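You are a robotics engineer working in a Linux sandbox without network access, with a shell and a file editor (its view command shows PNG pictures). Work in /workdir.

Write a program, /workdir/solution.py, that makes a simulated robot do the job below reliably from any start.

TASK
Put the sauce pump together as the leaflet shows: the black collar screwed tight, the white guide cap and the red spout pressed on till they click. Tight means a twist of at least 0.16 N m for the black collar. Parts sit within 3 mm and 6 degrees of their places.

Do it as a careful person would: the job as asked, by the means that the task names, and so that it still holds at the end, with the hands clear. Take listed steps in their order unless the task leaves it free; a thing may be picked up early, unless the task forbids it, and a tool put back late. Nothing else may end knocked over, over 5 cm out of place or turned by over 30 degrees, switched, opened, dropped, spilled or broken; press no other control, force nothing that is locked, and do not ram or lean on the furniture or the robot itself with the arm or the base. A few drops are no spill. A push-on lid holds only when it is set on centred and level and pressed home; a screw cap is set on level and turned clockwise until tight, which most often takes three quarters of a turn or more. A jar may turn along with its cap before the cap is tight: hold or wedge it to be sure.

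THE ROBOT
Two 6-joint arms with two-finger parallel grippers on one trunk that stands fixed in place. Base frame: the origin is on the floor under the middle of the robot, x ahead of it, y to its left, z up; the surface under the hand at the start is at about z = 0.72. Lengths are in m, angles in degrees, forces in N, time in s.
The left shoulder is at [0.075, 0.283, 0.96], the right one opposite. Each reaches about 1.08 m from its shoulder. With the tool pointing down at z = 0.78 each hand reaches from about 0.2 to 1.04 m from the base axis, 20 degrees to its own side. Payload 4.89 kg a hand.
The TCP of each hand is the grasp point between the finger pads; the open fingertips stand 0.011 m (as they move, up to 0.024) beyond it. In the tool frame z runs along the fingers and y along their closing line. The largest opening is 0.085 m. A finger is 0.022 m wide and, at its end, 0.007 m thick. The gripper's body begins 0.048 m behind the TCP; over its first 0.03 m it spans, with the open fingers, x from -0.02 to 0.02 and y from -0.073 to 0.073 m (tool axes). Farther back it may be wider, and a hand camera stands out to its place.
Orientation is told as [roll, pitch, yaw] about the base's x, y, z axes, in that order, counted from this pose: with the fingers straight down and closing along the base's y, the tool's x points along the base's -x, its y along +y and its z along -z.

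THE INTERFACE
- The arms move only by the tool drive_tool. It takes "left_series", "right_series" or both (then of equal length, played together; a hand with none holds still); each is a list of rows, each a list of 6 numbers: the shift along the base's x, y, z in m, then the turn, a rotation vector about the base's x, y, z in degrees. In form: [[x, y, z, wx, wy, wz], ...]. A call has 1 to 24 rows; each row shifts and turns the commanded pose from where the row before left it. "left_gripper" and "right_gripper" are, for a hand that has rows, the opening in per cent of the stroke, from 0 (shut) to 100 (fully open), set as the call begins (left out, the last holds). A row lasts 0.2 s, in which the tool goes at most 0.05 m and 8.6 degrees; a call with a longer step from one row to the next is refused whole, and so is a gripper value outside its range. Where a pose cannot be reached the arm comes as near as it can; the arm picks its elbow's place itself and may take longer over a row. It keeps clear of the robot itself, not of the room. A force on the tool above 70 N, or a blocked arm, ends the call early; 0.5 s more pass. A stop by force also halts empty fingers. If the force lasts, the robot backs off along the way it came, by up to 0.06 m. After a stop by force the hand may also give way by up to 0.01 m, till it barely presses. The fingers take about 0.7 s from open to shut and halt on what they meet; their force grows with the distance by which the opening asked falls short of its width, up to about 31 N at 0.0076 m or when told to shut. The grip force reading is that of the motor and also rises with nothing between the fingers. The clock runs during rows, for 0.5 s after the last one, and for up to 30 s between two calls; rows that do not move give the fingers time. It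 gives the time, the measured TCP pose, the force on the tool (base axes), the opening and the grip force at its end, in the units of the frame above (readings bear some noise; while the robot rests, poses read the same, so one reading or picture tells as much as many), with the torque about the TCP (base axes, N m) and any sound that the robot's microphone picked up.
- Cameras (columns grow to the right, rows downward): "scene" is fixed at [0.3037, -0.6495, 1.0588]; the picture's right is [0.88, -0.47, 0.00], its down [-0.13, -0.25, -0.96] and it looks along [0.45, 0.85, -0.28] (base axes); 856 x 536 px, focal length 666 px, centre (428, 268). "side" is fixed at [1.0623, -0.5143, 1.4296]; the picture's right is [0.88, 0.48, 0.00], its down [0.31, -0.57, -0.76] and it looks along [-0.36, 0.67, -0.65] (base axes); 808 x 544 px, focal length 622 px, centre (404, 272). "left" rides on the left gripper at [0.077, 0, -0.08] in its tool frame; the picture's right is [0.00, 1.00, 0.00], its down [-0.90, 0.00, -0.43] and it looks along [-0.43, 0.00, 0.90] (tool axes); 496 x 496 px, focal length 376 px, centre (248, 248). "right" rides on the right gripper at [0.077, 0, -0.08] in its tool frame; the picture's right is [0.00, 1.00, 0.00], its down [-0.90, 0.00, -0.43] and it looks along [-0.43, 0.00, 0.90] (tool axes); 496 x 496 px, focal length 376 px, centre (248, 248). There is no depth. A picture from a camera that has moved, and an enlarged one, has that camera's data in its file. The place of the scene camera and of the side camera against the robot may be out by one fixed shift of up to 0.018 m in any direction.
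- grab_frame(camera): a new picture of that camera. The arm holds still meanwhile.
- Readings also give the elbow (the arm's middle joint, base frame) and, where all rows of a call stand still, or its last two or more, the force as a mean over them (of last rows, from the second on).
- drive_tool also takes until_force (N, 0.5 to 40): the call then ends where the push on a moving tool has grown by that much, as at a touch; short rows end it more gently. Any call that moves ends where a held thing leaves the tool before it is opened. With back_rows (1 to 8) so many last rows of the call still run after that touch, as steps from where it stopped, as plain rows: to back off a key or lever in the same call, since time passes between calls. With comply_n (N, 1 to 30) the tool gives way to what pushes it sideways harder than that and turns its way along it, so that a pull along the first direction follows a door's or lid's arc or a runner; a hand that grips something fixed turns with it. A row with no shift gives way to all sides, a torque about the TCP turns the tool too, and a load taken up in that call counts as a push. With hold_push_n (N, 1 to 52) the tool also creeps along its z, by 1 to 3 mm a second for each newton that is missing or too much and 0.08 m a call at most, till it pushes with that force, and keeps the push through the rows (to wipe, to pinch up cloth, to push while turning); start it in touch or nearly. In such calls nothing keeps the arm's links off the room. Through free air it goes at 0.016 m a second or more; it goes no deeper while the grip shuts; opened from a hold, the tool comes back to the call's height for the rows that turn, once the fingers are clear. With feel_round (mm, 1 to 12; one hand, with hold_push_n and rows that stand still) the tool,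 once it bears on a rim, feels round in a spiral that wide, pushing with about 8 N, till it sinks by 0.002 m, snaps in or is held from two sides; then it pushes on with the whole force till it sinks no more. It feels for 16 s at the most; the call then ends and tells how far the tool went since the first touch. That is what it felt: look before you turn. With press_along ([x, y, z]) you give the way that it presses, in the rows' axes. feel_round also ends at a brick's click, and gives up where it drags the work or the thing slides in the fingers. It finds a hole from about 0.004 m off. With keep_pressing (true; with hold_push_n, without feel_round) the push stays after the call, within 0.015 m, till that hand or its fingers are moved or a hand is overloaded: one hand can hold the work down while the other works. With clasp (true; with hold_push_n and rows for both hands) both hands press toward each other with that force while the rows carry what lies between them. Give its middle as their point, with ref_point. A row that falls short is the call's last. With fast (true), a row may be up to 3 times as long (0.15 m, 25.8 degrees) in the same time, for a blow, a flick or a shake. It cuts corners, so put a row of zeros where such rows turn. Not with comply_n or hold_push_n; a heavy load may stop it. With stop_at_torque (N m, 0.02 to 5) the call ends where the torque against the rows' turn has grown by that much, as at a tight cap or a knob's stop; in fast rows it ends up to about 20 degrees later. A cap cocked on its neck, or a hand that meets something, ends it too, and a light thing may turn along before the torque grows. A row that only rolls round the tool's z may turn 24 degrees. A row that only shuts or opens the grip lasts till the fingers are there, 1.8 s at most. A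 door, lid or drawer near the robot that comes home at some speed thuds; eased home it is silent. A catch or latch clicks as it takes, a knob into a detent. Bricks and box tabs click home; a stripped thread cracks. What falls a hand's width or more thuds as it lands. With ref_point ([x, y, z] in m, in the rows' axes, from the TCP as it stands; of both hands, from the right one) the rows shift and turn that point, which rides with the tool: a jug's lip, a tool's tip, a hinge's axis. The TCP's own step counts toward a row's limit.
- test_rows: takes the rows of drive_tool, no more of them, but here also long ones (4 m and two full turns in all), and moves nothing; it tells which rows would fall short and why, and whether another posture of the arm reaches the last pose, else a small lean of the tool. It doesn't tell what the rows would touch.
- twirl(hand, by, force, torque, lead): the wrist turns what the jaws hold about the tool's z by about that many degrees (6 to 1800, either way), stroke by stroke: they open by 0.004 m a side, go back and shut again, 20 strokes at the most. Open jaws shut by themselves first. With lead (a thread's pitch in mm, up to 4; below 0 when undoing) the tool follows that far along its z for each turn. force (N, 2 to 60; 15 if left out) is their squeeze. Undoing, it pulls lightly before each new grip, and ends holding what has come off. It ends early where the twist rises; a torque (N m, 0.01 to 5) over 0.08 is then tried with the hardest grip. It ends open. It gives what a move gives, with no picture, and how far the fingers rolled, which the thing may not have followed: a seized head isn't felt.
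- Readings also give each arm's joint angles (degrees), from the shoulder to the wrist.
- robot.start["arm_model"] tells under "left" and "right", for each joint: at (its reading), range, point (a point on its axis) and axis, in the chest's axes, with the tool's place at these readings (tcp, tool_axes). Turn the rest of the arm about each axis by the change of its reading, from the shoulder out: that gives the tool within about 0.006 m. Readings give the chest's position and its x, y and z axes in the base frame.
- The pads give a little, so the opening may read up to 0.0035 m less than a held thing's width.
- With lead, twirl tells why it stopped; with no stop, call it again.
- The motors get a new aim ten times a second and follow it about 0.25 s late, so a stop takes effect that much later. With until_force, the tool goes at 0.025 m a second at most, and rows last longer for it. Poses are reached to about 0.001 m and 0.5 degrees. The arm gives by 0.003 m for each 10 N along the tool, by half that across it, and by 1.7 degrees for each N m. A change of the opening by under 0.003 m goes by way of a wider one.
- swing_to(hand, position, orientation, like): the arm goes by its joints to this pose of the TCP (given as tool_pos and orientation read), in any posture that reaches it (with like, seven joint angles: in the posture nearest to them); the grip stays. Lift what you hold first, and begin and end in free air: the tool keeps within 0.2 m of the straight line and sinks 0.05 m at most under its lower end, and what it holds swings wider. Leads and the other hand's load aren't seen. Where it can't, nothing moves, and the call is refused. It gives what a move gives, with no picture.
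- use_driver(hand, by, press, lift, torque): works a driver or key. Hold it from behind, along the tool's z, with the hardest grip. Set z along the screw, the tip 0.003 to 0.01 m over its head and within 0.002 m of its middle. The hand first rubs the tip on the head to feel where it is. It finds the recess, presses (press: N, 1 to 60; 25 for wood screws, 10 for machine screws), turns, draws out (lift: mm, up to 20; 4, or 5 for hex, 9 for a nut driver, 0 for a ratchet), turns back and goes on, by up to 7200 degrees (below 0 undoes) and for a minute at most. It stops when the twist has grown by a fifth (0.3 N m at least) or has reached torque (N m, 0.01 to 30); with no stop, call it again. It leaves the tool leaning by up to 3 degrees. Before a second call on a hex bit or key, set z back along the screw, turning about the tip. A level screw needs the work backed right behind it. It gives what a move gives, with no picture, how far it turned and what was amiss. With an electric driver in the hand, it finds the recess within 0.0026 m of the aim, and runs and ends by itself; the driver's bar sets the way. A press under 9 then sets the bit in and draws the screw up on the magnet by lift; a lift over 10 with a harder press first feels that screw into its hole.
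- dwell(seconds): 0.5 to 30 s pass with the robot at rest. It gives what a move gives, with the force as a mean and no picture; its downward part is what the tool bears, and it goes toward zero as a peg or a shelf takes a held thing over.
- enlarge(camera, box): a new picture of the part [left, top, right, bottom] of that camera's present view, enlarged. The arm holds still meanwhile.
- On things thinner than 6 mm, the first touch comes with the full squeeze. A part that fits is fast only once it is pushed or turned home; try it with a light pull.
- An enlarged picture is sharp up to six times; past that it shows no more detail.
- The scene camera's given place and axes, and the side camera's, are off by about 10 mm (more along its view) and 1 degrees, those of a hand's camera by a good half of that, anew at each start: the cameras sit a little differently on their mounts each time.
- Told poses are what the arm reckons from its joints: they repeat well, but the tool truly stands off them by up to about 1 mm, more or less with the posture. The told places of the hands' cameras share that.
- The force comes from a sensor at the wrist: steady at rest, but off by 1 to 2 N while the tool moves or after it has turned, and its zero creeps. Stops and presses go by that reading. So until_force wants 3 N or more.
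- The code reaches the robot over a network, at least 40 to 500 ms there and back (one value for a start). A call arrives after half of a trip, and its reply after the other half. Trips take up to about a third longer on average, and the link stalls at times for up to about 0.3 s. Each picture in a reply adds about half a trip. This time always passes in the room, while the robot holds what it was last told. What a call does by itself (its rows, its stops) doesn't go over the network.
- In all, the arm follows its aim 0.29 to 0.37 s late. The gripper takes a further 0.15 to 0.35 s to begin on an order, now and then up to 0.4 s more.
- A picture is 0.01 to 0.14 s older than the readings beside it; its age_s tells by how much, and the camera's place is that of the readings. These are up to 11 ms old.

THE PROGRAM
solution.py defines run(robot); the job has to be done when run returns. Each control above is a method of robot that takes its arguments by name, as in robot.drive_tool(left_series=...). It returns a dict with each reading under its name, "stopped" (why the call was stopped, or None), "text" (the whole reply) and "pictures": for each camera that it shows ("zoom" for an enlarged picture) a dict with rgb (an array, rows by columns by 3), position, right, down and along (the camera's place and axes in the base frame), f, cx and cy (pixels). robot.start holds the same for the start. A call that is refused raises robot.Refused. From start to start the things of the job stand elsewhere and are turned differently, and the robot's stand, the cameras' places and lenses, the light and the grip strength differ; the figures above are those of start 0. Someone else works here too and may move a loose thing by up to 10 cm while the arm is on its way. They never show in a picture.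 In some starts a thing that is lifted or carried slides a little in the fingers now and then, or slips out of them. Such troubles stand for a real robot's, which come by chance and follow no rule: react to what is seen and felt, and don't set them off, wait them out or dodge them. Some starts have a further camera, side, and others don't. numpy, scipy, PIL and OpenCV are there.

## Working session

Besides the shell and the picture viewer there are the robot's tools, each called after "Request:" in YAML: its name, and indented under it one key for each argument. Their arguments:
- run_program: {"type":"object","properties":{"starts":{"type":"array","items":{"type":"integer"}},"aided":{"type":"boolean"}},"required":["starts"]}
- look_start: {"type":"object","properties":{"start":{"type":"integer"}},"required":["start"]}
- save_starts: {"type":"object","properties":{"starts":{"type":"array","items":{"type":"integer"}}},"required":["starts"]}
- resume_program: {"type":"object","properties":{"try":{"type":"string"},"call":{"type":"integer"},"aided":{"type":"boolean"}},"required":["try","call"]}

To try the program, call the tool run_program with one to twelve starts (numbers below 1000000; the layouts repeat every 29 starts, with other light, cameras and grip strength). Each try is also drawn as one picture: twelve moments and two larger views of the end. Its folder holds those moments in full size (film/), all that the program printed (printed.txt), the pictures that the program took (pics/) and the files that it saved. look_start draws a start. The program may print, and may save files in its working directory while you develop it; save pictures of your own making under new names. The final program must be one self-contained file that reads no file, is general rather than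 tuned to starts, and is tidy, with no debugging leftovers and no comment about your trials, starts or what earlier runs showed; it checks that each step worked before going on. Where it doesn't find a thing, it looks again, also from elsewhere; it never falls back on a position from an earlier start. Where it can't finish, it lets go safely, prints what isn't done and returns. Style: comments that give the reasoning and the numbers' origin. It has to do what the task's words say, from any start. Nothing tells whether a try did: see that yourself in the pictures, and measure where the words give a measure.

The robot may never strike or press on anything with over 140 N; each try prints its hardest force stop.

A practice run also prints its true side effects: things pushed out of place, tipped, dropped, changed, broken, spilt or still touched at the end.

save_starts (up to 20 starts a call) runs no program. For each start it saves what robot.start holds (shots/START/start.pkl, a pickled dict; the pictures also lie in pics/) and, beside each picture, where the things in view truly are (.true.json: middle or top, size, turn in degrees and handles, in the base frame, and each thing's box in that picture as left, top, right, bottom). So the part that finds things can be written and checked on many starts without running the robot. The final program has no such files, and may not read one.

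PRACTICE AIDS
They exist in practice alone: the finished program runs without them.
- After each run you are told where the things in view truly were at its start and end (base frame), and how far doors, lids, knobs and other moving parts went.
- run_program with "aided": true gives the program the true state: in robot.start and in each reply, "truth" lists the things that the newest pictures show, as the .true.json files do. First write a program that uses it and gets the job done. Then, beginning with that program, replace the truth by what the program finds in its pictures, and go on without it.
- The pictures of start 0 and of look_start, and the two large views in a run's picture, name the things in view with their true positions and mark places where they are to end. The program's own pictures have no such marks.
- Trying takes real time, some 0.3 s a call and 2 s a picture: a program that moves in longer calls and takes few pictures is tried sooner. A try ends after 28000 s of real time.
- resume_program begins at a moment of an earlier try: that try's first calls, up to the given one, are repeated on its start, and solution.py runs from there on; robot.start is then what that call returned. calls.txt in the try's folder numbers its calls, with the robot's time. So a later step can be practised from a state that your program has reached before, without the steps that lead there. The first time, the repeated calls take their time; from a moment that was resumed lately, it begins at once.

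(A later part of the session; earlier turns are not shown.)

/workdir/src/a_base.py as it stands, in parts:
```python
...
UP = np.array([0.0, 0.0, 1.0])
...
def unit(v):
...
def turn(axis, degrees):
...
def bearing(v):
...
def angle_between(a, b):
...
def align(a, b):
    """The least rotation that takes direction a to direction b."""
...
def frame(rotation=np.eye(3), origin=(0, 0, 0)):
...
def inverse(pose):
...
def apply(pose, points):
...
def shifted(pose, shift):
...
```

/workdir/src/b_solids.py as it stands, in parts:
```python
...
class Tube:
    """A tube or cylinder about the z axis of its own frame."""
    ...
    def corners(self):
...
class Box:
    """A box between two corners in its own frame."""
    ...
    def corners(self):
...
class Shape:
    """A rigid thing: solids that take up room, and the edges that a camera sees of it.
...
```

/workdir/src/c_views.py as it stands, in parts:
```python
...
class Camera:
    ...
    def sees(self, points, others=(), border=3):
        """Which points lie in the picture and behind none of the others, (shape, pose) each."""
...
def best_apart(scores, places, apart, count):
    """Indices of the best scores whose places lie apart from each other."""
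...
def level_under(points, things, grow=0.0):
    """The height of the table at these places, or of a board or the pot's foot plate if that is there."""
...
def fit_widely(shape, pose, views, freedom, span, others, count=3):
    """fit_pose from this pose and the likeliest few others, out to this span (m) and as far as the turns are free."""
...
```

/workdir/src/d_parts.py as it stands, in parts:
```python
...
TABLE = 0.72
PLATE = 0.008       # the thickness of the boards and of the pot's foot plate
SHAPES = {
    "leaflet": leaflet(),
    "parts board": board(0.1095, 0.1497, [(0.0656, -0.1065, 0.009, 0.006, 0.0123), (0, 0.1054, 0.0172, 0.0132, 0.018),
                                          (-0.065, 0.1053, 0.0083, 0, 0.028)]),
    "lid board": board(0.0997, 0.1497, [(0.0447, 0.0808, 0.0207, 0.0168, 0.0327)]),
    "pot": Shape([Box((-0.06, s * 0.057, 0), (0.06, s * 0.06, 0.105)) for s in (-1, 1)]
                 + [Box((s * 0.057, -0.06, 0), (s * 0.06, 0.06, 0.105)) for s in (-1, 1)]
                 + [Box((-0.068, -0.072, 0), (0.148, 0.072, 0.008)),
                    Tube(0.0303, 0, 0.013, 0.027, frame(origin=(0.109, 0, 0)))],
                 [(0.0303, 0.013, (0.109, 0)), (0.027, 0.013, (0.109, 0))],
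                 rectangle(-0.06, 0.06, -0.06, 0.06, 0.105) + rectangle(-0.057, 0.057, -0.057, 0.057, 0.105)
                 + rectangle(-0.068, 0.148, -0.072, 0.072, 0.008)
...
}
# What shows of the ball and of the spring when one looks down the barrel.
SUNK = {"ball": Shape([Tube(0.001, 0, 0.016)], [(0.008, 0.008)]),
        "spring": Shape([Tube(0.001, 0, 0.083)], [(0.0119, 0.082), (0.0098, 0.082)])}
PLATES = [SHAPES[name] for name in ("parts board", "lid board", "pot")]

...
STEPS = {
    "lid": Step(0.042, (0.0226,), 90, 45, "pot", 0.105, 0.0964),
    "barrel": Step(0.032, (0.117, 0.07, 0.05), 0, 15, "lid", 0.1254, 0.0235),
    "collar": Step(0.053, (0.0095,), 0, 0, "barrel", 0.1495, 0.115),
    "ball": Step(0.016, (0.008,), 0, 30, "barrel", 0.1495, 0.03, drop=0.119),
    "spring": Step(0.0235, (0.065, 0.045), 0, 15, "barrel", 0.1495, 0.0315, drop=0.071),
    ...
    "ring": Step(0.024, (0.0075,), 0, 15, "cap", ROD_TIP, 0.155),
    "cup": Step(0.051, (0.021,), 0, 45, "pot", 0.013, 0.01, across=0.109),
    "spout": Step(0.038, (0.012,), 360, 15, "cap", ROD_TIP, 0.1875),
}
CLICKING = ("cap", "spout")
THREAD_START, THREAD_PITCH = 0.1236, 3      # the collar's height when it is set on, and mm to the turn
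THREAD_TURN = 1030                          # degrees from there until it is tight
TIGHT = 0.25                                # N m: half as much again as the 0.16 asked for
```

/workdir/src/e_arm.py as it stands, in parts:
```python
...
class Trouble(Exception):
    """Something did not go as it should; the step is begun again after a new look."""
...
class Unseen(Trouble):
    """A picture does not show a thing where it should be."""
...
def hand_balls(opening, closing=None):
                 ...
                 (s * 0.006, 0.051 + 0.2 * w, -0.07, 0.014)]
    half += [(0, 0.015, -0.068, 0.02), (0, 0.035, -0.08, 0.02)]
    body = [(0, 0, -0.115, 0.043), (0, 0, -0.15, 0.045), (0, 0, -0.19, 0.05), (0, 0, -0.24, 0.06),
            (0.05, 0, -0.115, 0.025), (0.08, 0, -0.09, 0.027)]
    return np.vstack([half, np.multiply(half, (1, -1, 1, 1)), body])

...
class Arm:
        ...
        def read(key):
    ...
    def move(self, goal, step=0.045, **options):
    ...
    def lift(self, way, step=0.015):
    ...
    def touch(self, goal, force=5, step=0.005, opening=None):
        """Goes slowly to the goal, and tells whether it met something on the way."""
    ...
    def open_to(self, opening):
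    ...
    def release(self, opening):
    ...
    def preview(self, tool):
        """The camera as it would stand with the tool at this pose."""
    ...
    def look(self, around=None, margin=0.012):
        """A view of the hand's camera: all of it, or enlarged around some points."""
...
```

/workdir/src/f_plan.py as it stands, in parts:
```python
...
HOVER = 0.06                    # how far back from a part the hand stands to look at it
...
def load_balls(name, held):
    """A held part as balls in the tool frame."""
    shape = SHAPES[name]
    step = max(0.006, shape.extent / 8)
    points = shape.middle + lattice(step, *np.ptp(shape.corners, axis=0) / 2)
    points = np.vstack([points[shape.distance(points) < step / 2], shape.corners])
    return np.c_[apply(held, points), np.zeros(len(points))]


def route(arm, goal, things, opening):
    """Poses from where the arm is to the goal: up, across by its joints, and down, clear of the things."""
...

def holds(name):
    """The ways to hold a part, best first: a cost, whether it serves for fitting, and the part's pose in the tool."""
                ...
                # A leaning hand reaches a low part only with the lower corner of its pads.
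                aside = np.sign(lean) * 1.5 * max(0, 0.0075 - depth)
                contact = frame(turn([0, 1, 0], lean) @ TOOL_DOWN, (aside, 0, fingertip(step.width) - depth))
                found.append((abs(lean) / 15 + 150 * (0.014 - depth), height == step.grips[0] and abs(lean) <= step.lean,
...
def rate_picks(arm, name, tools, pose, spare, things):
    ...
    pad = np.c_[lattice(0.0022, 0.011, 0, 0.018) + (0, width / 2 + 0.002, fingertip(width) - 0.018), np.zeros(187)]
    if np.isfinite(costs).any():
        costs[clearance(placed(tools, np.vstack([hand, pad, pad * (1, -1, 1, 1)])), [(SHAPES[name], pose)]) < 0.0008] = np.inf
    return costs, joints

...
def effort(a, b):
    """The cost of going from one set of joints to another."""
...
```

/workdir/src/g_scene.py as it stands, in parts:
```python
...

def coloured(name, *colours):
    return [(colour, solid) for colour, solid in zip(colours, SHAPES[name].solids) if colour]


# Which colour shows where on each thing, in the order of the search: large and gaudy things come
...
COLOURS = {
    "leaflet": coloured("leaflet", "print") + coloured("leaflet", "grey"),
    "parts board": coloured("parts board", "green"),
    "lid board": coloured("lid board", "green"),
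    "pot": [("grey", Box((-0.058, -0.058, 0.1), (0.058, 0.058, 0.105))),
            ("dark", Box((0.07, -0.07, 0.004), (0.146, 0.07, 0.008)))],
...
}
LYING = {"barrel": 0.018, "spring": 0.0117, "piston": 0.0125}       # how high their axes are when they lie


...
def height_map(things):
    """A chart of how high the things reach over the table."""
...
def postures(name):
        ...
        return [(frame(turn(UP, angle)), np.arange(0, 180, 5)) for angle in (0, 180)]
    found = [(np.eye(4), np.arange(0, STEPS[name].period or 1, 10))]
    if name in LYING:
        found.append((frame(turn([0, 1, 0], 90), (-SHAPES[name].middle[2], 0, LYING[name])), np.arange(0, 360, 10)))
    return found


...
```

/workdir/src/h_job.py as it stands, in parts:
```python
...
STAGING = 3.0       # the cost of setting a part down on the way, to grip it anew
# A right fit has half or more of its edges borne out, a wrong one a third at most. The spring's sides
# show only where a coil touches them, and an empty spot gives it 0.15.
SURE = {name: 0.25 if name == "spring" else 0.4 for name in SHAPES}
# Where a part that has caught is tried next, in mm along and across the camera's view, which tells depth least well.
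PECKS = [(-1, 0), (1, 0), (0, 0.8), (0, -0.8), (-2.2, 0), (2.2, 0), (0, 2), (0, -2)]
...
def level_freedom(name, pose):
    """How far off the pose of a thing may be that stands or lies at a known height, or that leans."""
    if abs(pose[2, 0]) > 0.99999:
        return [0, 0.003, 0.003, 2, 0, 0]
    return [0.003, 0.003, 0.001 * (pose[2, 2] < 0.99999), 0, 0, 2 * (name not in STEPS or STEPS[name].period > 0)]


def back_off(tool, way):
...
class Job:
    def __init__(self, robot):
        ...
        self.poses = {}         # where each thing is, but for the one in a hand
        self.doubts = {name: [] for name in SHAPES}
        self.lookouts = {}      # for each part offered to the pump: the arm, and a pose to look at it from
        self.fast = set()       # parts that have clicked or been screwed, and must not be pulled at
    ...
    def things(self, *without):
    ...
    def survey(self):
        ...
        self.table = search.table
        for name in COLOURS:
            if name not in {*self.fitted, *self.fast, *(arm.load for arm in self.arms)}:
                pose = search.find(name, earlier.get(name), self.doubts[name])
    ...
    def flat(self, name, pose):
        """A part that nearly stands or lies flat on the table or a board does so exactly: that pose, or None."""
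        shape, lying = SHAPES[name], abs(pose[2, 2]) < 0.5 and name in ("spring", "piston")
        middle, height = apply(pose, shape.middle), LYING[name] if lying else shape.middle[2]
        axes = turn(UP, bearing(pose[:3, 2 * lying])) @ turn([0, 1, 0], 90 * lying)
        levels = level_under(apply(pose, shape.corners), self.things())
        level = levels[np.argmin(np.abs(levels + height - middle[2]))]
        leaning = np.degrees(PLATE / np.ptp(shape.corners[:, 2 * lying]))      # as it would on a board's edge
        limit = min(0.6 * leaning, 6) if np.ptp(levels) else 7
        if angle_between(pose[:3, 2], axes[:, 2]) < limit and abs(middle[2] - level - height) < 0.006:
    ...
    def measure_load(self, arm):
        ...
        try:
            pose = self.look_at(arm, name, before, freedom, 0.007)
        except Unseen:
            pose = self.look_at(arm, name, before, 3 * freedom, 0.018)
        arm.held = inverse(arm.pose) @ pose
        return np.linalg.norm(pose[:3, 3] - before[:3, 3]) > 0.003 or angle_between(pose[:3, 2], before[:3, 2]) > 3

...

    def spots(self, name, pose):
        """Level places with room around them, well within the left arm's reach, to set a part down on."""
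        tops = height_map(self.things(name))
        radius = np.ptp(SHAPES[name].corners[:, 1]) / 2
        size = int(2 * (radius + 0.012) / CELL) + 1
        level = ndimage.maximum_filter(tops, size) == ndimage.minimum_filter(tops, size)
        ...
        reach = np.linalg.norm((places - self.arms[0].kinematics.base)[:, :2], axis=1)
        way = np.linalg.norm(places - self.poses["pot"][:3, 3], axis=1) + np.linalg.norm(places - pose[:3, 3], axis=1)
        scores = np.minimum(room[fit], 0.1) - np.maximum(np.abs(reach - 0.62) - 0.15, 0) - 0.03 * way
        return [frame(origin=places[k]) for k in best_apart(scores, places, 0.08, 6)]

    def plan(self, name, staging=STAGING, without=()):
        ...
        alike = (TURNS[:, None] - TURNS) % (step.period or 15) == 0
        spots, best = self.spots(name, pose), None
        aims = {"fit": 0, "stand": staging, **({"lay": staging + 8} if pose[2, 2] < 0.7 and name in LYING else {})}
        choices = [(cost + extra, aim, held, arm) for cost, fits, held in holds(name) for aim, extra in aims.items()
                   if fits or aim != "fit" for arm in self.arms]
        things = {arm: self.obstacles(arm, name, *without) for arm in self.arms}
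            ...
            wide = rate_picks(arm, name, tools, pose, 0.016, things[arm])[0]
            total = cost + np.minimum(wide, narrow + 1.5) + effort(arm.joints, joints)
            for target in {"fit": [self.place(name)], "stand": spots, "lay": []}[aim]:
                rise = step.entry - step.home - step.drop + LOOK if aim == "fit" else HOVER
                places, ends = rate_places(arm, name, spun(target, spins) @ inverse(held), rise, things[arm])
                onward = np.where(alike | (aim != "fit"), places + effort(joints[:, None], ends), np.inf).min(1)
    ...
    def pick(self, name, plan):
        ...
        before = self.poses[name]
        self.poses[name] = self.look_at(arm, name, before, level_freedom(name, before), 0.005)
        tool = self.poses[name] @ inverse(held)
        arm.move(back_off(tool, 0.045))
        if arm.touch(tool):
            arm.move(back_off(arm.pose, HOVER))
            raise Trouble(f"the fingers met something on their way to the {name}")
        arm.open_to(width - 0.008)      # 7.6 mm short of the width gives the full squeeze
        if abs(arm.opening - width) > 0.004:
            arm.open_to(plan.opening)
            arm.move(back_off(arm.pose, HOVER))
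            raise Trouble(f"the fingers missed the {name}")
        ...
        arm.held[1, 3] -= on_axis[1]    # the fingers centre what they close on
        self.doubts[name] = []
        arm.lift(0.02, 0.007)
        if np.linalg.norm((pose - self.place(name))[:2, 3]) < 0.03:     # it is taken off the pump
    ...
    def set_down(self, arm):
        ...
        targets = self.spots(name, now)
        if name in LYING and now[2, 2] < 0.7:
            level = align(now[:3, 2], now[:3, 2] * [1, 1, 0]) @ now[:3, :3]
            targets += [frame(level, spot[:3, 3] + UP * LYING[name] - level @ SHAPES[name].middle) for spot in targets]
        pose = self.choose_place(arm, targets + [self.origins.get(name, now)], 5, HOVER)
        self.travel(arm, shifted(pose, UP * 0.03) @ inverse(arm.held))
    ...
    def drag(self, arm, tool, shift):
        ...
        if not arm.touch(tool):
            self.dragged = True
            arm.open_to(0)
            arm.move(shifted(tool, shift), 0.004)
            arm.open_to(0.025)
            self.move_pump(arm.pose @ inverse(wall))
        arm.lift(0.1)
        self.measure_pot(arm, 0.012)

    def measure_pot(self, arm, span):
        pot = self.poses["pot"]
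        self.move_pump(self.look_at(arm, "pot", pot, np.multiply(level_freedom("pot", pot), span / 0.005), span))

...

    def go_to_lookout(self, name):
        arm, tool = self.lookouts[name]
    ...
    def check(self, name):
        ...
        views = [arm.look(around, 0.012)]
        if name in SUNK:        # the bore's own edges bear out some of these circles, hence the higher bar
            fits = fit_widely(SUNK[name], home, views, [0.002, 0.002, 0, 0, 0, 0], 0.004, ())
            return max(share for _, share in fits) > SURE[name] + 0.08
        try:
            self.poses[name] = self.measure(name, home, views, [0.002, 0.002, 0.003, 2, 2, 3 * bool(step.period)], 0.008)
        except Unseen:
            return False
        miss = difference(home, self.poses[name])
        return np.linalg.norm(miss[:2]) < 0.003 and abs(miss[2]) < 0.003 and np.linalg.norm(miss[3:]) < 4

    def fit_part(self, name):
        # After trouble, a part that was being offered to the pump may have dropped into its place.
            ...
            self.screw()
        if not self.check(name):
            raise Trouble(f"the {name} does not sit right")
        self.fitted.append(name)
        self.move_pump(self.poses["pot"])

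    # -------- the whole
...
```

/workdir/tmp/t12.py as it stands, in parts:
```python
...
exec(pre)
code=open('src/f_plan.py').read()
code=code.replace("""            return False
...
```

```bash
cd /workdir; grep "FIT f06[2-9]\|SURVEY" runs/020_start43/log.txt | sed "s/{.*'piston'/ 'piston'/" | cut -c1-190; python3 tmp/mont.py /tmp/m.png 2 800 runs/020_start43/f06[2345]_piston.jpg
```

```text
#25 t49 SURVEY 24s  'piston': [0, -1, -1], 'cap': [1, 0, 0], 'ring': [0, 0, 0], 'cup': [2, -1, -2], 'spout': [0, 1, 2]}
#246 t619 SURVEY 6s  'piston': [0, -1, 2], 'cap': [0, 0, 0], 'ring': [0, 0, 0], 'cup': [2, -2, -2], 'spout': [0, 0, 2]}
#335 t801 SURVEY 6s  'piston': [0, -2, -1], 'cap': [1, 0, 0], 'ring': [0, 0, 0], 'cup': [1, -1, -2], 'spout': [0, 0, 3]}
#355 t839 FIT f062 inspect piston share 0.29 moved [ 3.8 -7.5 -7.9  3.6 -3.8  0.5] at [550.8 110.7 730.5] ERR [ -5.  -10.7   5.2] tilt 85 true 97 0.5s
#377 t886 SURVEY 8s  'piston': [0, -1, 1], 'cap': [0, 0, 0], 'ring': [0, 0, -1], 'cup': [1, -1, -2], 'spout': [0, 0, 2]}
#383 t909 FIT f063 inspect piston share 0.61 moved [ 1.1  0.4  0.6 -2.6  2.5  1.2] at [558.7 119.3 733.8] ERR [ 0.5 -0.1 -0.5] tilt 97 true 97 0.5s
#385 t917 FIT f064 pick piston share 0.64 moved [-0.1 -0.2 -0.2 -0.   0.   0. ] at [558.6 119.1 733.6] ERR [ 0.4 -0.3 -0.8] tilt 97 true 97 0.3s
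#391 t927 FIT f065 measure_load piston share 0.65 moved [-0.3 -0.1 -0.3 -0.1  0.1 -0.1] at [548.8 114.7 762.5] ERR [-0.2 -0.7 -0.6] tilt 90 true 90 0.3s
#399 t939 FIT f066 inspect piston share 0.24 moved [ 1.7 15.4 -0.8 -1.5  1.8 -8.4] at [550.9 130.4 737.8] ERR [ 3.2 -3.9  7.2] tilt 92 true 98 0.5s
#421 t988 SURVEY 9s  'piston': [-1, -2, 2], 'cap': [1, 0, 0], 'ring': [0, 1, 0], 'cup': [1, -2, -2], 'spout': [0, 0, 2]}
#427 t1010 FIT f067 inspect piston share 0.58 moved [ 0.9 -0.2 -0.5 -1.7  3.2  0.9] at [547.4 133.3 733.5] ERR [-0.5 -1.3 -1.1] tilt 98 true 98 0.5s
#429 t1017 FIT f068 pick piston share 0.66 moved [ 0.1  0.2  0.3 -0.   0.  -0. ] at [547.5 133.5 733.8] ERR [-0.3 -1.2 -0.8] tilt 98 true 98 0.3s
#435 t1025 FIT f069 measure_load piston share 0.68 moved [-0.3  0.2 -0.2  0.1 -0.3 -0.3] at [540.3 125.8 762.4] ERR [-0.5 -0.9 -0.4] tilt 90 true 90 0.2s
#465 t1086 SURVEY 8s  'piston': [0, -1, 1], 'cap': [1, 0, 0], 'ring': [0, 0, 0], 'cup': [1, -1, -2], 'spout': [0, 0, 2]}
```

View /tmp/m.png

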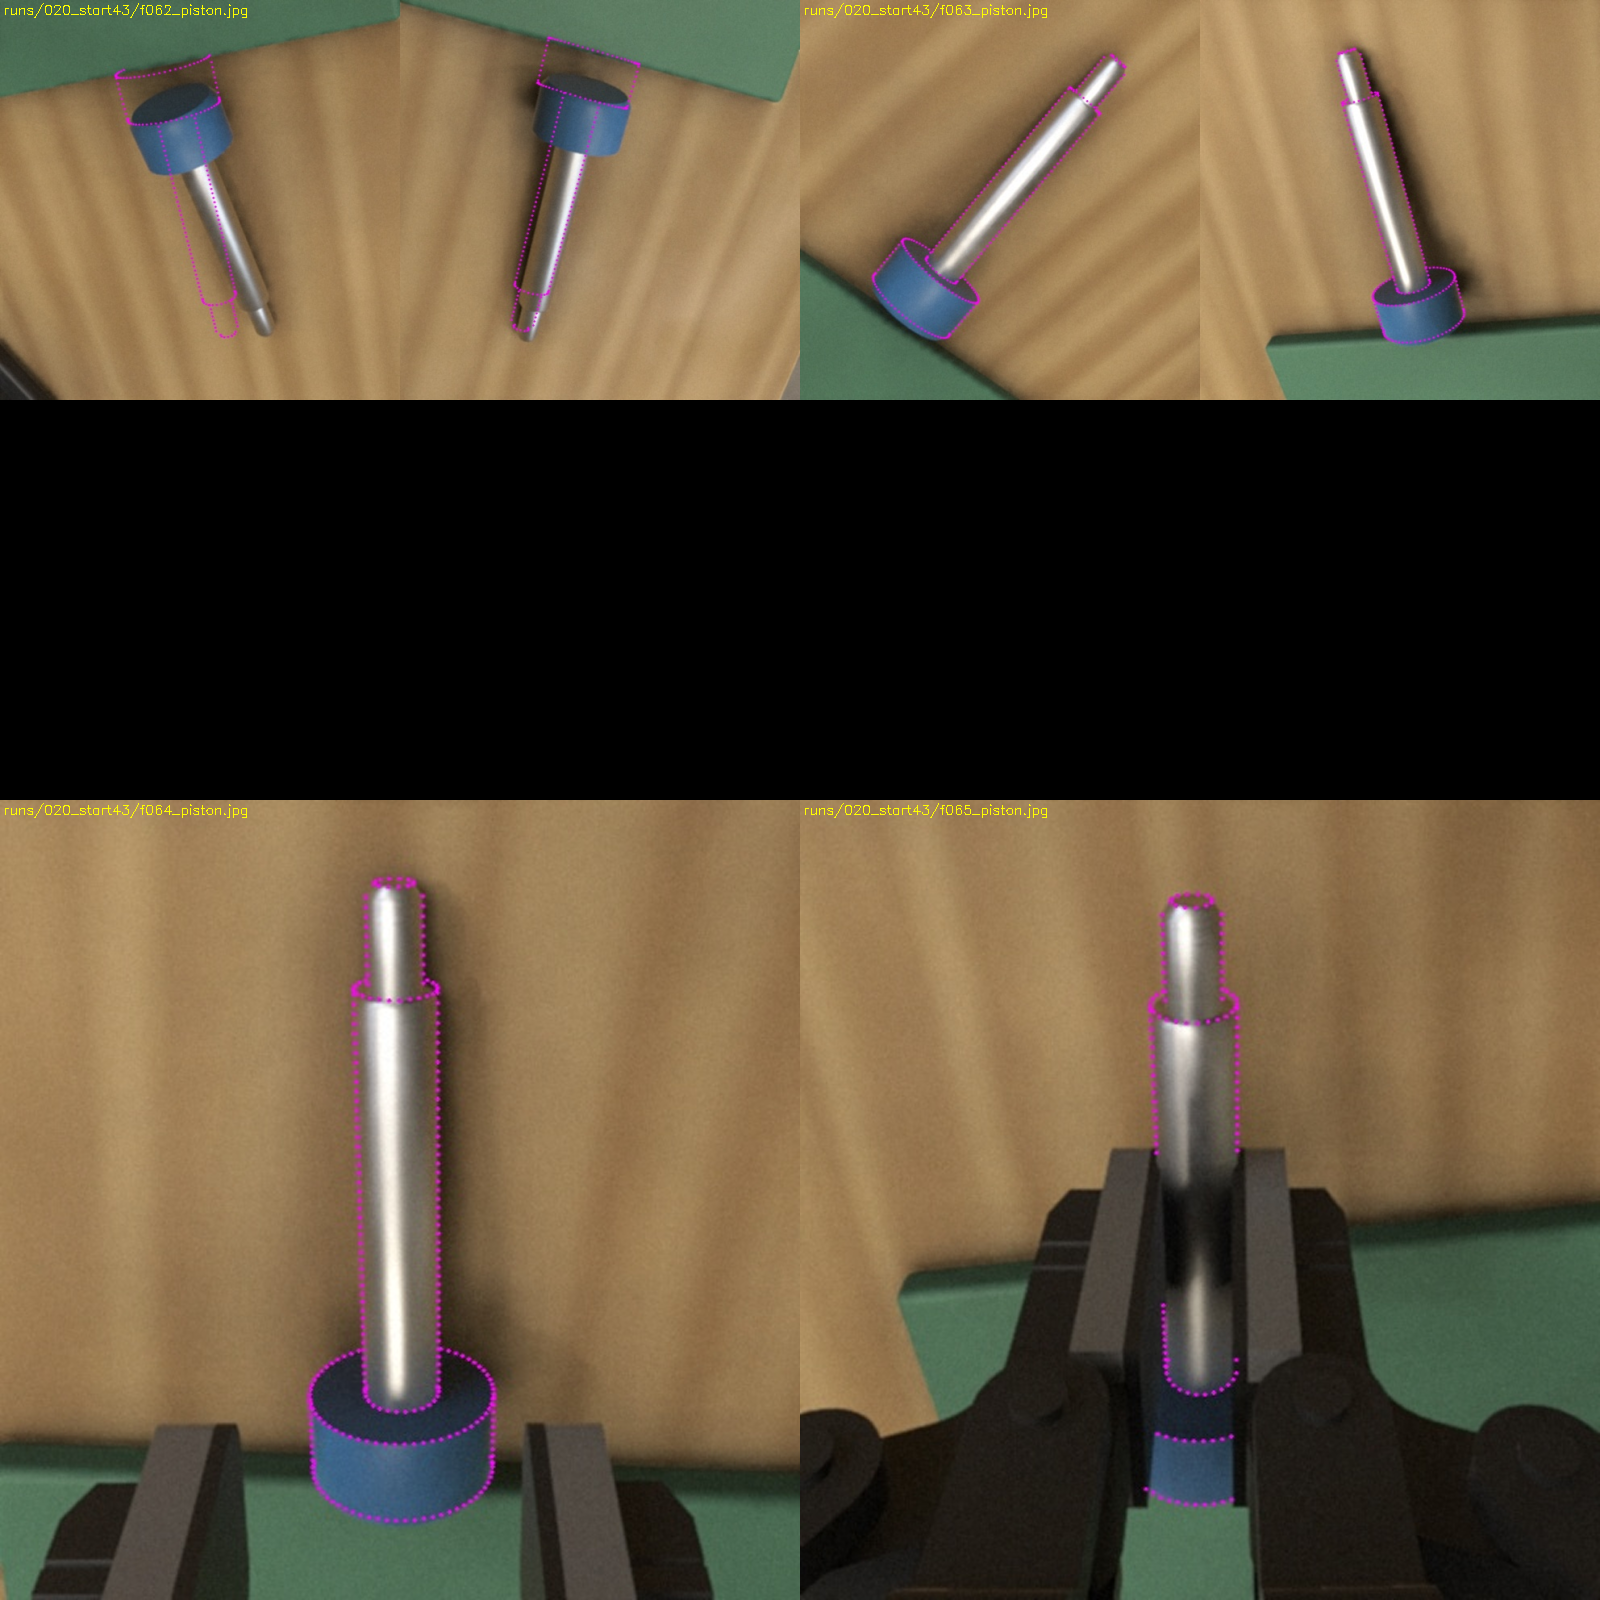

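```bash
cd /workdir; export OMP_NUM_THREADS=1 OPENBLAS_NUM_THREADS=1; cp -r src tmp/src_run020
python3 - <<'E'
exec(open('tmp/sub.py').read())
sub('src/e_arm.py',[('''    half += [(0, 0.015, -0.068, 0.02), (0, 0.035, -0.08, 0.02)]
    body = [(0, 0, -0.115, 0.043), (0, 0, -0.15, 0.045), (0, 0, -0.19, 0.05), (0, 0, -0.24, 0.06),
            (0.05, 0, -0.115, 0.025), (0.08, 0, -0.09, 0.027)]
''','''    half += [(0, 0.015, -0.068, 0.02), (0, 0.035, -0.08, 0.02), (0, 0.052 + 0.2 * w, -0.084, 0.012)]
    half += [(-0.044, 0.009, back, 0.02) for back in (-0.094, -0.114)]      # a box opposite the camera
    body = [(0, 0, -0.115, 0.043), (0, 0, -0.15, 0.045), (0, 0, -0.19, 0.05), (0, 0, -0.24, 0.06),
            (0.05, 0, -0.115, 0.025), (0.08, 0, -0.09, 0.027)]
''')])
sub('src/d_parts.py',[('''                 + [Box((-0.068, -0.072, 0), (0.148, 0.072, 0.008)),
                    Tube(0.0303, 0, 0.013, 0.027, frame(origin=(0.109, 0, 0)))],
                 [(0.0303, 0.013, (0.109, 0)), (0.027, 0.013, (0.109, 0))],
''','''                 + [Box((-0.068, -0.072, 0), (0.148, 0.072, 0.008)), Box((-0.066, -0.07, 0), (0.146, 0.07, 0.0095)),
                    Tube(0.031, 0, 0.017, 0.0275, frame(origin=(SEAT, 0, 0)))],
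                 [(0.031, 0.017, (SEAT, 0)), (0.0275, 0.017, (SEAT, 0))],
'''),
('''PLATE = 0.008       # the thickness of the boards and of the pot's foot plate
''','''PLATE = 0.008       # the thickness of the boards and of the pot's foot plate
SEAT = 0.1095       # how far the cup's seat lies from the pot's axis
'''),
('''"pot", 0.013, 0.01, across=0.109)''','''"pot", 0.017, 0.01, across=SEAT)'''),
('''# What shows of the ball and of the spring when one looks down the barrel.
SUNK = {"ball": Shape([Tube(0.001, 0, 0.016)], [(0.008, 0.008)]),
        "spring": Shape([Tube(0.001, 0, 0.083)], [(0.0119, 0.082), (0.0098, 0.082)])}
''','''# What shows of the ball and of the spring when one looks down the barrel, and what share of it has
# to: midway between what the bore gives with the part and without.
SUNK = {"ball": (Shape([Tube(0.001, 0, 0.016)], [(0.008, 0.008)]), 0.5),
        "spring": (Shape([Tube(0.001, 0, 0.083)], [(radius, 0.082) for radius in (0.0119, 0.0108, 0.0098)]), 0.24)}
'''),
('''CLICKING =''','''# By how many degrees the tall parts are tipped when they lie. The piston lies on its head or on its rod's end too.
LYING = {"barrel": (87.4,), "spring": (90,), "piston": (90, 97.6)}
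CLICKING ='''),
('''TIGHT = 0.25                                # N m: half as much again as the 0.16 asked for
''','''TIGHT = 0.25                                # N m: half as much again as the 0.16 asked for


def resting(name, tilt):
    """The pose of a part that rests on the level z = 0 with its middle over the origin, tipped toward x."""
    shape, tipped = SHAPES[name], turn([0, 1, 0], tilt)
    middle = tipped @ (shape.middle * UP)
    return frame(tipped, (-middle[0], 0, -(shape.corners @ tipped[2]).min()))
''')])
sub('src/g_scene.py',[('''LYING = {"barrel": 0.018, "spring": 0.0117, "piston": 0.0125}       # how high their axes are when they lie
''',''),
('''    found = [(np.eye(4), np.arange(0, STEPS[name].period or 1, 10))]
    if name in LYING:
        found.append((frame(turn([0, 1, 0], 90), (-SHAPES[name].middle[2], 0, LYING[name])), np.arange(0, 360, 10)))
    return found
''','''    lying = [(resting(name, np.mean(LYING[name])), np.arange(0, 360, 10))] if name in LYING else []
    return [(np.eye(4), np.arange(0, STEPS[name].period or 1, 10))] + lying
'''),
('''-1)

def coloured''','''-1)


def coloured''')])
sub('src/f_plan.py',[('''def holds(name):''','''def holds(name, lying):'''),
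('''                aside = np.sign(lean) * 1.5 * max(0, 0.0075 - depth)
''','''                aside = np.sign(lean) * (min(0, depth - 0.011) * (abs(lean) < 90) if lying else 1.5 * max(0, 0.0075 - depth))
''')])
sub('src/h_job.py',[('''# A right fit has half or more of its edges borne out, a wrong one a third at most. The spring's sides
# show only where a coil touches them, and an empty spot gives it 0.15.
SURE = {name: 0.25 if name == "spring" else 0.4 for name in SHAPES}
''','''# A right fit has half or more of its edges borne out, a wrong one a third at most. The spring shows only
# where a coil touches its outline, the black collar has little contrast, and the pot's rim is much like the lid's.
SURE = {name: 0.4 for name in SHAPES} | {"spring": 0.25, "collar": 0.33, "lid": 0.55}
'''),
('''    """How far off the pose of a thing may be that stands or lies at a known height, or that leans."""
    if abs(pose[2, 0]) > 0.99999:
        return [0, 0.003, 0.003, 2, 0, 0]
    return [0.003, 0.003, 0.001 * (pose[2, 2] < 0.99999), 0, 0, 2 * (name not in STEPS or STEPS[name].period > 0)]
''','''    """How far off the pose of a thing may be whose height and tilt are known; the arm itself errs by 1 mm."""
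    upward = np.abs(pose[2, :3])
    return np.r_[0.003 - 0.002 * upward, 2 * upward * (1, 1, name not in STEPS or STEPS[name].period > 0)]
'''),
('''        self.doubts = {name: [] for name in SHAPES}
''','''        self.doubts = {name: [] for name in SHAPES}     # places at which a close look did not show it
        self.mishaps = {name: [] for name in STEPS}     # tool poses at which it could not be gripped
'''),
('''        for name in COLOURS:
            if name not in''','''        # A part that was lost comes last, so that nothing else is taken for it.
        for name in sorted(COLOURS, key=lambda name: name not in earlier and name in self.origins):
            if name not in'''),
('''        shape, lying = SHAPES[name], abs(pose[2, 2]) < 0.5 and name in ("spring", "piston")
        middle, height = apply(pose, shape.middle), LYING[name] if lying else shape.middle[2]
        axes = turn(UP, bearing(pose[:3, 2 * lying])) @ turn([0, 1, 0], 90 * lying)
        levels = level_under(apply(pose, shape.corners), self.things())
        level = levels[np.argmin(np.abs(levels + height - middle[2]))]
        leaning = np.degrees(PLATE / np.ptp(shape.corners[:, 2 * lying]))      # as it would on a board's edge
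''','''        shape = SHAPES[name]
        tilt = min((0, *LYING.get(name, ())), key=lambda tilt: abs(tilt - angle_between(pose[:3, 2], UP)))
        middle, height = apply(pose, shape.middle), apply(resting(name, tilt), shape.middle)[2]
        axes = turn(UP, bearing(pose[:3, 2 * bool(tilt)])) @ turn([0, 1, 0], tilt)
        levels = level_under(apply(pose, shape.corners), self.things())
        level = levels[np.argmin(np.abs(levels + height - middle[2]))]
        leaning = np.degrees(PLATE / np.ptp(shape.corners[:, 2 * bool(tilt)]))      # as it would on a board's edge
'''),
('''        try:
            pose = self.look_at(arm, name, before, freedom, 0.007)
        except Unseen:
            pose = self.look_at(arm, name, before, 3 * freedom, 0.018)
        arm.held''','''        pose, share = before, SURE[name]
        for times, span in ((1, 0.007), (3, 0.018)):
            if share < 0.6:     # a part in the hand shows clearly; a poorer fit may be off
                views = [arm.look(apply(before, SHAPES[name].corners), span + 0.006)]
                pose, share = max((pose, share), self.fit(name, before, views, times * freedom, span), key=lambda fit: fit[1])
        if pose is before:
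            raise Unseen(f"the {name} does not show in the fingers")
        arm.held'''),
('''    def spots(self, name, pose):
        """Level places with room around them, well within the left arm's reach, to set a part down on."""
        tops = height_map(self.things(name))
        radius = np.ptp(SHAPES[name].corners[:, 1]) / 2
''','''    def spots(self, name, pose, tilt=0):
        """Poses to set a part down in: on level places with room around them, well within the left arm's reach."""
        tops = height_map(self.things(name))
        radius = np.ptp(SHAPES[name].corners[:, 2 if tilt else 1]) / 2
'''),
('''        way = np.linalg.norm(places - self.poses["pot"][:3, 3], axis=1) + np.linalg.norm(places - pose[:3, 3], axis=1)
        scores = np.minimum(room[fit], 0.1) - np.maximum(np.abs(reach - 0.62) - 0.15, 0) - 0.03 * way
        return [frame(origin=places[k]) for k in best_apart(scores, places, 0.08, 6)]
''','''        away = np.linalg.norm((places - pose[:3, 3])[:, :2], axis=1)
        way = away + np.linalg.norm(places - self.poses["pot"][:3, 3], axis=1)
        scores = np.minimum(room[fit], 0.1) - np.maximum(np.abs(reach - 0.62) - 0.15, 0) - 0.03 * way
        scores -= 0.05 * (away < 0.1) * bool(tilt)      # where it lay, it could not be stood up
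        return [shifted(resting(name, tilt), places[k]) for k in best_apart(scores, places, 0.08, 6)]
'''),
('''        spots, best = self.spots(name, pose), None
        aims = {"fit": 0, "stand": staging, **({"lay": staging + 8} if pose[2, 2] < 0.7 and name in LYING else {})}
        choices = [(cost + extra, aim, held, arm) for cost, fits, held in holds(name) for aim, extra in aims.items()
''','''        spots, lying, best = self.spots(name, pose), pose[2, 2] < 0.7, None
        aims = {"fit": 0, "stand": staging, **({"lay": staging + 8} if lying and name in LYING else {})}
        choices = [(cost + extra, aim, held, arm) for cost, fits, held in holds(name, lying) for aim, extra in aims.items()
'''),
('''            total = cost + np.minimum(wide, narrow + 1.5) + effort(arm.joints, joints)
''','''            total = cost + np.minimum(wide, narrow + 1.5) + effort(arm.joints, joints)
            for mishap in self.mishaps[name]:       # a difference of 1 between the matrices is a turn of 41 degrees
                total += 4 * (np.linalg.norm(tools - mishap, axis=(1, 2)) < 1)
'''),
('''            if np.isfinite(costs).any():
                return poses[np.argmin(costs + effort(arm.joints, joints))]
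        raise NoWay''','''            # A lying part is stood up most easily if its top points to the left shoulder.
            costs -= 4 * poses[:, :3, 2] @ unit((self.arms[0].kinematics.base - target[:3, 3]) * (1, 1, 0))
            if np.isfinite(costs).any():
                return poses[np.argmin(costs + effort(arm.joints, joints))]
        raise NoWay'''),
('''        self.poses[name] = self.look_at(arm, name, before, level_freedom(name, before), 0.005)
        tool = self.poses[name] @ inverse(held)
        arm.move(back_off(tool, 0.045))
''','''        try:
            self.poses[name] = self.look_at(arm, name, before, level_freedom(name, before), 0.005)
        except Unseen:
            if arm.preview(arm.pose).sees(apply(before, SHAPES[name].corners), self.things(name)).mean() > 0.7:
                self.mishaps[name].append(plan.tool)
                raise
        tool = self.poses[name] @ inverse(held)
        self.mishaps[name].append(tool)     # unless it goes well
        arm.move(back_off(tool, 0.045))
'''),
('''        self.doubts[name] = []
''','''        self.doubts[name], self.mishaps[name] = [], []
'''),
('''        if name in LYING and now[2, 2] < 0.7:
            level = align(now[:3, 2], now[:3, 2] * [1, 1, 0]) @ now[:3, :3]
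            targets += [frame(level, spot[:3, 3] + UP * LYING[name] - level @ SHAPES[name].middle) for spot in targets]
''','''        if name in LYING and now[2, 2] < 0.7:
            roll = frame(turn(UP, 180 - bearing(now[2, :3])))       # the side that is up now stays up
            targets += [spot @ roll for spot in self.spots(name, now, LYING[name][-1])]
'''),
('''            self.dragged = True
            arm.open_to(0)
            arm.move(shifted(tool, shift), 0.004)
            arm.open_to(0.025)
            self.move_pump(arm.pose @ inverse(wall))
        arm.lift(0.1)
''','''            arm.open_to(0)
            self.dragged = arm.opening > 0.0015     # the wall is 3 mm thick
        if self.dragged:
            arm.move(shifted(tool, shift), 0.004)
            arm.open_to(0.025)
            self.move_pump(arm.pose @ inverse(wall))
        arm.lift(0.1)
        if not self.dragged:
            raise Trouble("the fingers missed the pot's wall")
'''),
('''        self.move_pump(self.look_at(arm, "pot", pot, np.multiply(level_freedom("pot", pot), span / 0.005), span))''',
'''        self.move_pump(self.look_at(arm, "pot", pot, level_freedom("pot", pot) * span / 0.005, span))'''),
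('''        if name in SUNK:        # the bore's own edges bear out some of these circles, hence the higher bar
            fits = fit_widely(SUNK[name], home, views, [0.002, 0.002, 0, 0, 0, 0], 0.004, ())
            return max(share for _, share in fits) > SURE[name] + 0.08
        try:
            self.poses[name] = self.measure(name, home, views, [0.002, 0.002, 0.003, 2, 2, 3 * bool(step.period)], 0.008)
        except Unseen:
            return False
        miss''','''        if name in SUNK:
            shape, bar = SUNK[name]
            return max(share for _, share in fit_widely(shape, home, views, [0.002, 0.002, 0, 0, 0, 0], 0.004, ())) > bar
        # It may also have stuck a little higher up, and crooked.
        freedom = np.array([0.002, 0.002, 0.003, 2, 2, 3 * bool(step.period)])
        pose, share = max(self.fit(name, home, views, freedom, 0.008),
                          self.fit(name, shifted(home, UP * 0.008), views, 3 * freedom, 0.012), key=lambda fit: fit[1])
        if share < SURE[name]:
            return False
        self.poses[name] = pose
        miss'''),
])
E
grep -n "def check" -A24 src/h_job.py; python3 -c "
exec(open('tmp/dev.py').read())
for n in LYING:
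    for t in LYING[n]: print(n,t,apply(resting(n,t),SHAPES[n].middle)*1e3)
print(resting('spout',0),resting('ball',0))
now=frame(turn([1,2,3],70));r=resting('barrel',87)@frame(turn(UP,180-bearing(now[2,:3])));print(now[2,:3],r[2,:3])
"
```

```text
555:    def check(self, name):
556-        """Looks whether a part that has been let go sits in its place."""
557-        arm, step = self.go_to_lookout(name), STEPS[name]
558-        home = self.place(name, step.home)
559-        around = apply(home, SHAPES[name].corners)
560-        around[:, 2] = np.maximum(around[:, 2], around[:, 2].max() - 0.05)
561-        views = [arm.look(around, 0.012)]
562-        if name in SUNK:
563-            shape, bar = SUNK[name]
564-            return max(share for _, share in fit_widely(shape, home, views, [0.002, 0.002, 0, 0, 0, 0], 0.004, ())) > bar
565-        # It may also have stuck a little higher up, and crooked.
566-        freedom = np.array([0.002, 0.002, 0.003, 2, 2, 3 * bool(step.period)])
567-        pose, share = max(self.fit(name, home, views, freedom, 0.008),
568-                          self.fit(name, shifted(home, UP * 0.008), views, 3 * freedom, 0.012), key=lambda fit: fit[1])
569-        if share < SURE[name]:
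570-            return False
571-        self.poses[name] = pose
572-        miss = difference(home, self.poses[name])
573-        return np.linalg.norm(miss[:2]) < 0.003 and abs(miss[2]) < 0.003 and np.linalg.norm(miss[3:]) < 4
574-
575-    def fit_part(self, name):
576-        # After trouble, a part that was being offered to the pump may have dropped into its place.
577-        offered = name in self.lookouts and not any(arm.load for arm in self.arms)
578-        if name not in self.fast and not (offered and self.check(name)):
579-            self.insert(self.fetch(name))
barrel 87.4 [ 0.   -0.   18.53]
spring 90 [ 0.  -0.  11.6]
piston 90 [ 0.   -0.   12.39]
piston 97.6 [ 0.   -0.    8.82]
[[ 1.  0.  0. -0.]
 [ 0.  1.  0.  0.]
 [ 0.  0.  1. -0.]
 [ 0.  0.  0.  1.]] [[ 1.  0.  0. -0.]
 [ 0.  1.  0.  0.]
 [ 0.  0.  1. -0.]
 [ 0.  0.  0.  1.]]
[-0.36  0.53  0.77] [-0.56  0.83  0.05]
```

```bash
cd /workdir; export OMP_NUM_THREADS=1 OPENBLAS_NUM_THREADS=1; python3 - <<'E'
exec(open('tmp/sub.py').read())
sub('src/h_job.py',[('''        # It may also have stuck a little higher up, and crooked.
        freedom = np.array([0.002, 0.002, 0.003, 2, 2, 3 * bool(step.period)])
        pose, share = max(self.fit(name, home, views, freedom, 0.008),
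                          self.fit(name, shifted(home, UP * 0.008), views, 3 * freedom, 0.012), key=lambda fit: fit[1])
        if share < SURE[name]:
''','''        freedom = np.array([0.002, 0.002, 0.003, 2, 2, 3 * bool(step.period)])
        pose, share = self.fit(name, home, views, freedom, 0.008)
        if share < CLEAR:       # it may have stuck a little higher up, and crooked
            stuck, better = self.fit(name, shifted(home, UP * 0.008), views, 3 * freedom, 0.012)
            if better > max(share, SURE[name]) + 0.1:
                pose, share = stuck, better
        if share < SURE[name]:
'''),
('''            if share < 0.6:     # a part in the hand shows clearly; a poorer fit may be off
''','''            if share < CLEAR:
'''),
('''"collar": 0.33, "lid": 0.55}
''','''"collar": 0.33, "lid": 0.55}
CLEAR = 0.6         # a fit that is poorer than this may be only half right
'''),
('''    def go_to_lookout(self, name):''','''    def aim_spout(self):
        """Turns the spout, which is on but has swung aside, toward the cup."""
        arm, width = self.go_to_lookout("spout"), STEPS["spout"].width
        axis = self.place("spout")
        back = axis @ frame(turn(UP, -bearing((inverse(axis) @ self.poses["spout"])[:3, 0]))) @ inverse(axis)
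        tool = shifted(self.poses["pot"] @ self.lookouts["spout"][1], -UP * (HOVER - 0.001))
        arm.move(shifted(inverse(back) @ tool, UP * 0.045))
        if arm.touch(inverse(back) @ tool):
            raise Trouble("the fingers met something on their way to the spout")
        arm.open_to(width - 0.008)
        arm.move(tool, stop_at_torque=0.2)
        arm.release(width + 0.01)
        arm.lift(HOVER)

    def go_to_lookout(self, name):'''),
('''        if not self.check(name):
            raise Trouble(f"the {name} does not sit right")
''','''        if not self.check(name):
            if name == "spout" and name in self.fast and angle_between(self.poses[name][:3, 0], self.place(name)[:3, 0]) > 3:
                self.aim_spout()
            raise Trouble(f"the {name} does not sit right")
''')])
E
cat > tmp/fp.py <<'E'
__name__='x';exec(open('tmp/bore.py').read())
import re,collections
class R: pass
r=R();r.start=pickle.load(open('/workdir/shots/0/start.pkl','rb'));job=Job(r)
nxt={'lid':'barrel','barrel':'collar','collar':'piston','piston':'cap','cap':'ring','ring':'spout'}
D=collections.defaultdict(list)
for run in sorted(glob.glob('runs/020_*'))[int(sys.argv[1])::2]:
    for l in open(run+'/log.txt'):
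        m=re.search(r'FIT (f\d+) check (\w+) share',l)
        if not m: continue
        F=loadfit(f'{run}/{m[1]}.pkl')
        for n,tag in((m[2],'same' if np.linalg.norm(centre(m[2],F['found'])-F['truth']['centre'])<.005 else 'absent'),(nxt.get(m[2]),'absent')):
            if not n or (n!=m[2] and F['share']<.5 and m[2]=='lid'): continue
            job.poses={k:v for k,v in F['poses'].items() if k!=n};home=job.place(n,STEPS[n].home)
            fr=np.array([0.002, 0.002, 0.003, 2, 2, 3 * bool(STEPS[n].period)])
            D[n,tag].append((job.fit(n,home,F['views'],fr,.008)[1],job.fit(n,shifted(home,UP*.008),F['views'],3*fr,.012)[1]))
for k in sorted(D): a=np.array(D[k]);print(k,len(a),a.min(0),a.max(0))
E
python3 tmp/fp.py 0 > /tmp/a.txt & python3 tmp/fp.py 1 > /tmp/b.txt; wait; sort /tmp/a.txt /tmp/b.txt
```

```text
('barrel', 'absent') 3 [0.23 0.34] [0.36 0.39]
('barrel', 'absent') 4 [0.2  0.33] [0.33 0.39]
('barrel', 'same') 4 [0.58 0.58] [0.65 0.65]
('barrel', 'same') 4 [0.64 0.64] [0.66 0.66]
('cap', 'absent') 3 [0.13 0.32] [0.32 0.4 ]
('cap', 'absent') 3 [0.26 0.32] [0.31 0.39]
('cap', 'same') 3 [0.82 0.84] [0.87 0.89]
('cap', 'same') 3 [0.87 0.88] [0.95 0.96]
('collar', 'absent') 4 [0.06 0.16] [0.17 0.26]
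('collar', 'absent') 4 [0.08 0.18] [0.18 0.23]
('collar', 'same') 3 [0.58 0.58] [0.6 0.6]
('collar', 'same') 4 [0.42 0.42] [0.66 0.66]
('cup', 'absent') 1 [0.58 0.37] [0.58 0.37]
('cup', 'same') 2 [0.79 0.8 ] [0.83 0.82]
('cup', 'same') 3 [0.75 0.75] [0.8 0.8]
('lid', 'absent') 5 [0.44 0.3 ] [0.45 0.44]
('lid', 'same') 3 [0.81 0.81] [0.86 0.86]
('lid', 'same') 4 [0.81 0.81] [0.84 0.84]
('piston', 'absent') 3 [0.13 0.23] [0.25 0.36]
('piston', 'absent') 4 [0.13 0.25] [0.18 0.4 ]
('piston', 'same') 3 [0.7  0.71] [0.78 0.79]
('piston', 'same') 3 [0.78 0.8 ] [0.81 0.84]
('ring', 'absent') 3 [0.21 0.26] [0.27 0.28]
('ring', 'absent') 3 [0.23 0.23] [0.3  0.29]
('ring', 'same') 3 [0.84 0.84] [0.87 0.88]
('ring', 'same') 3 [0.84 0.85] [0.89 0.91]
('spout', 'absent') 3 [0.07 0.18] [0.2  0.42]
('spout', 'absent') 3 [0.07 0.23] [0.16 0.31]
('spout', 'same') 2 [0.88 0.88] [0.95 0.95]
('spout', 'same') 3 [0.79 0.8 ] [0.91 0.91]
```

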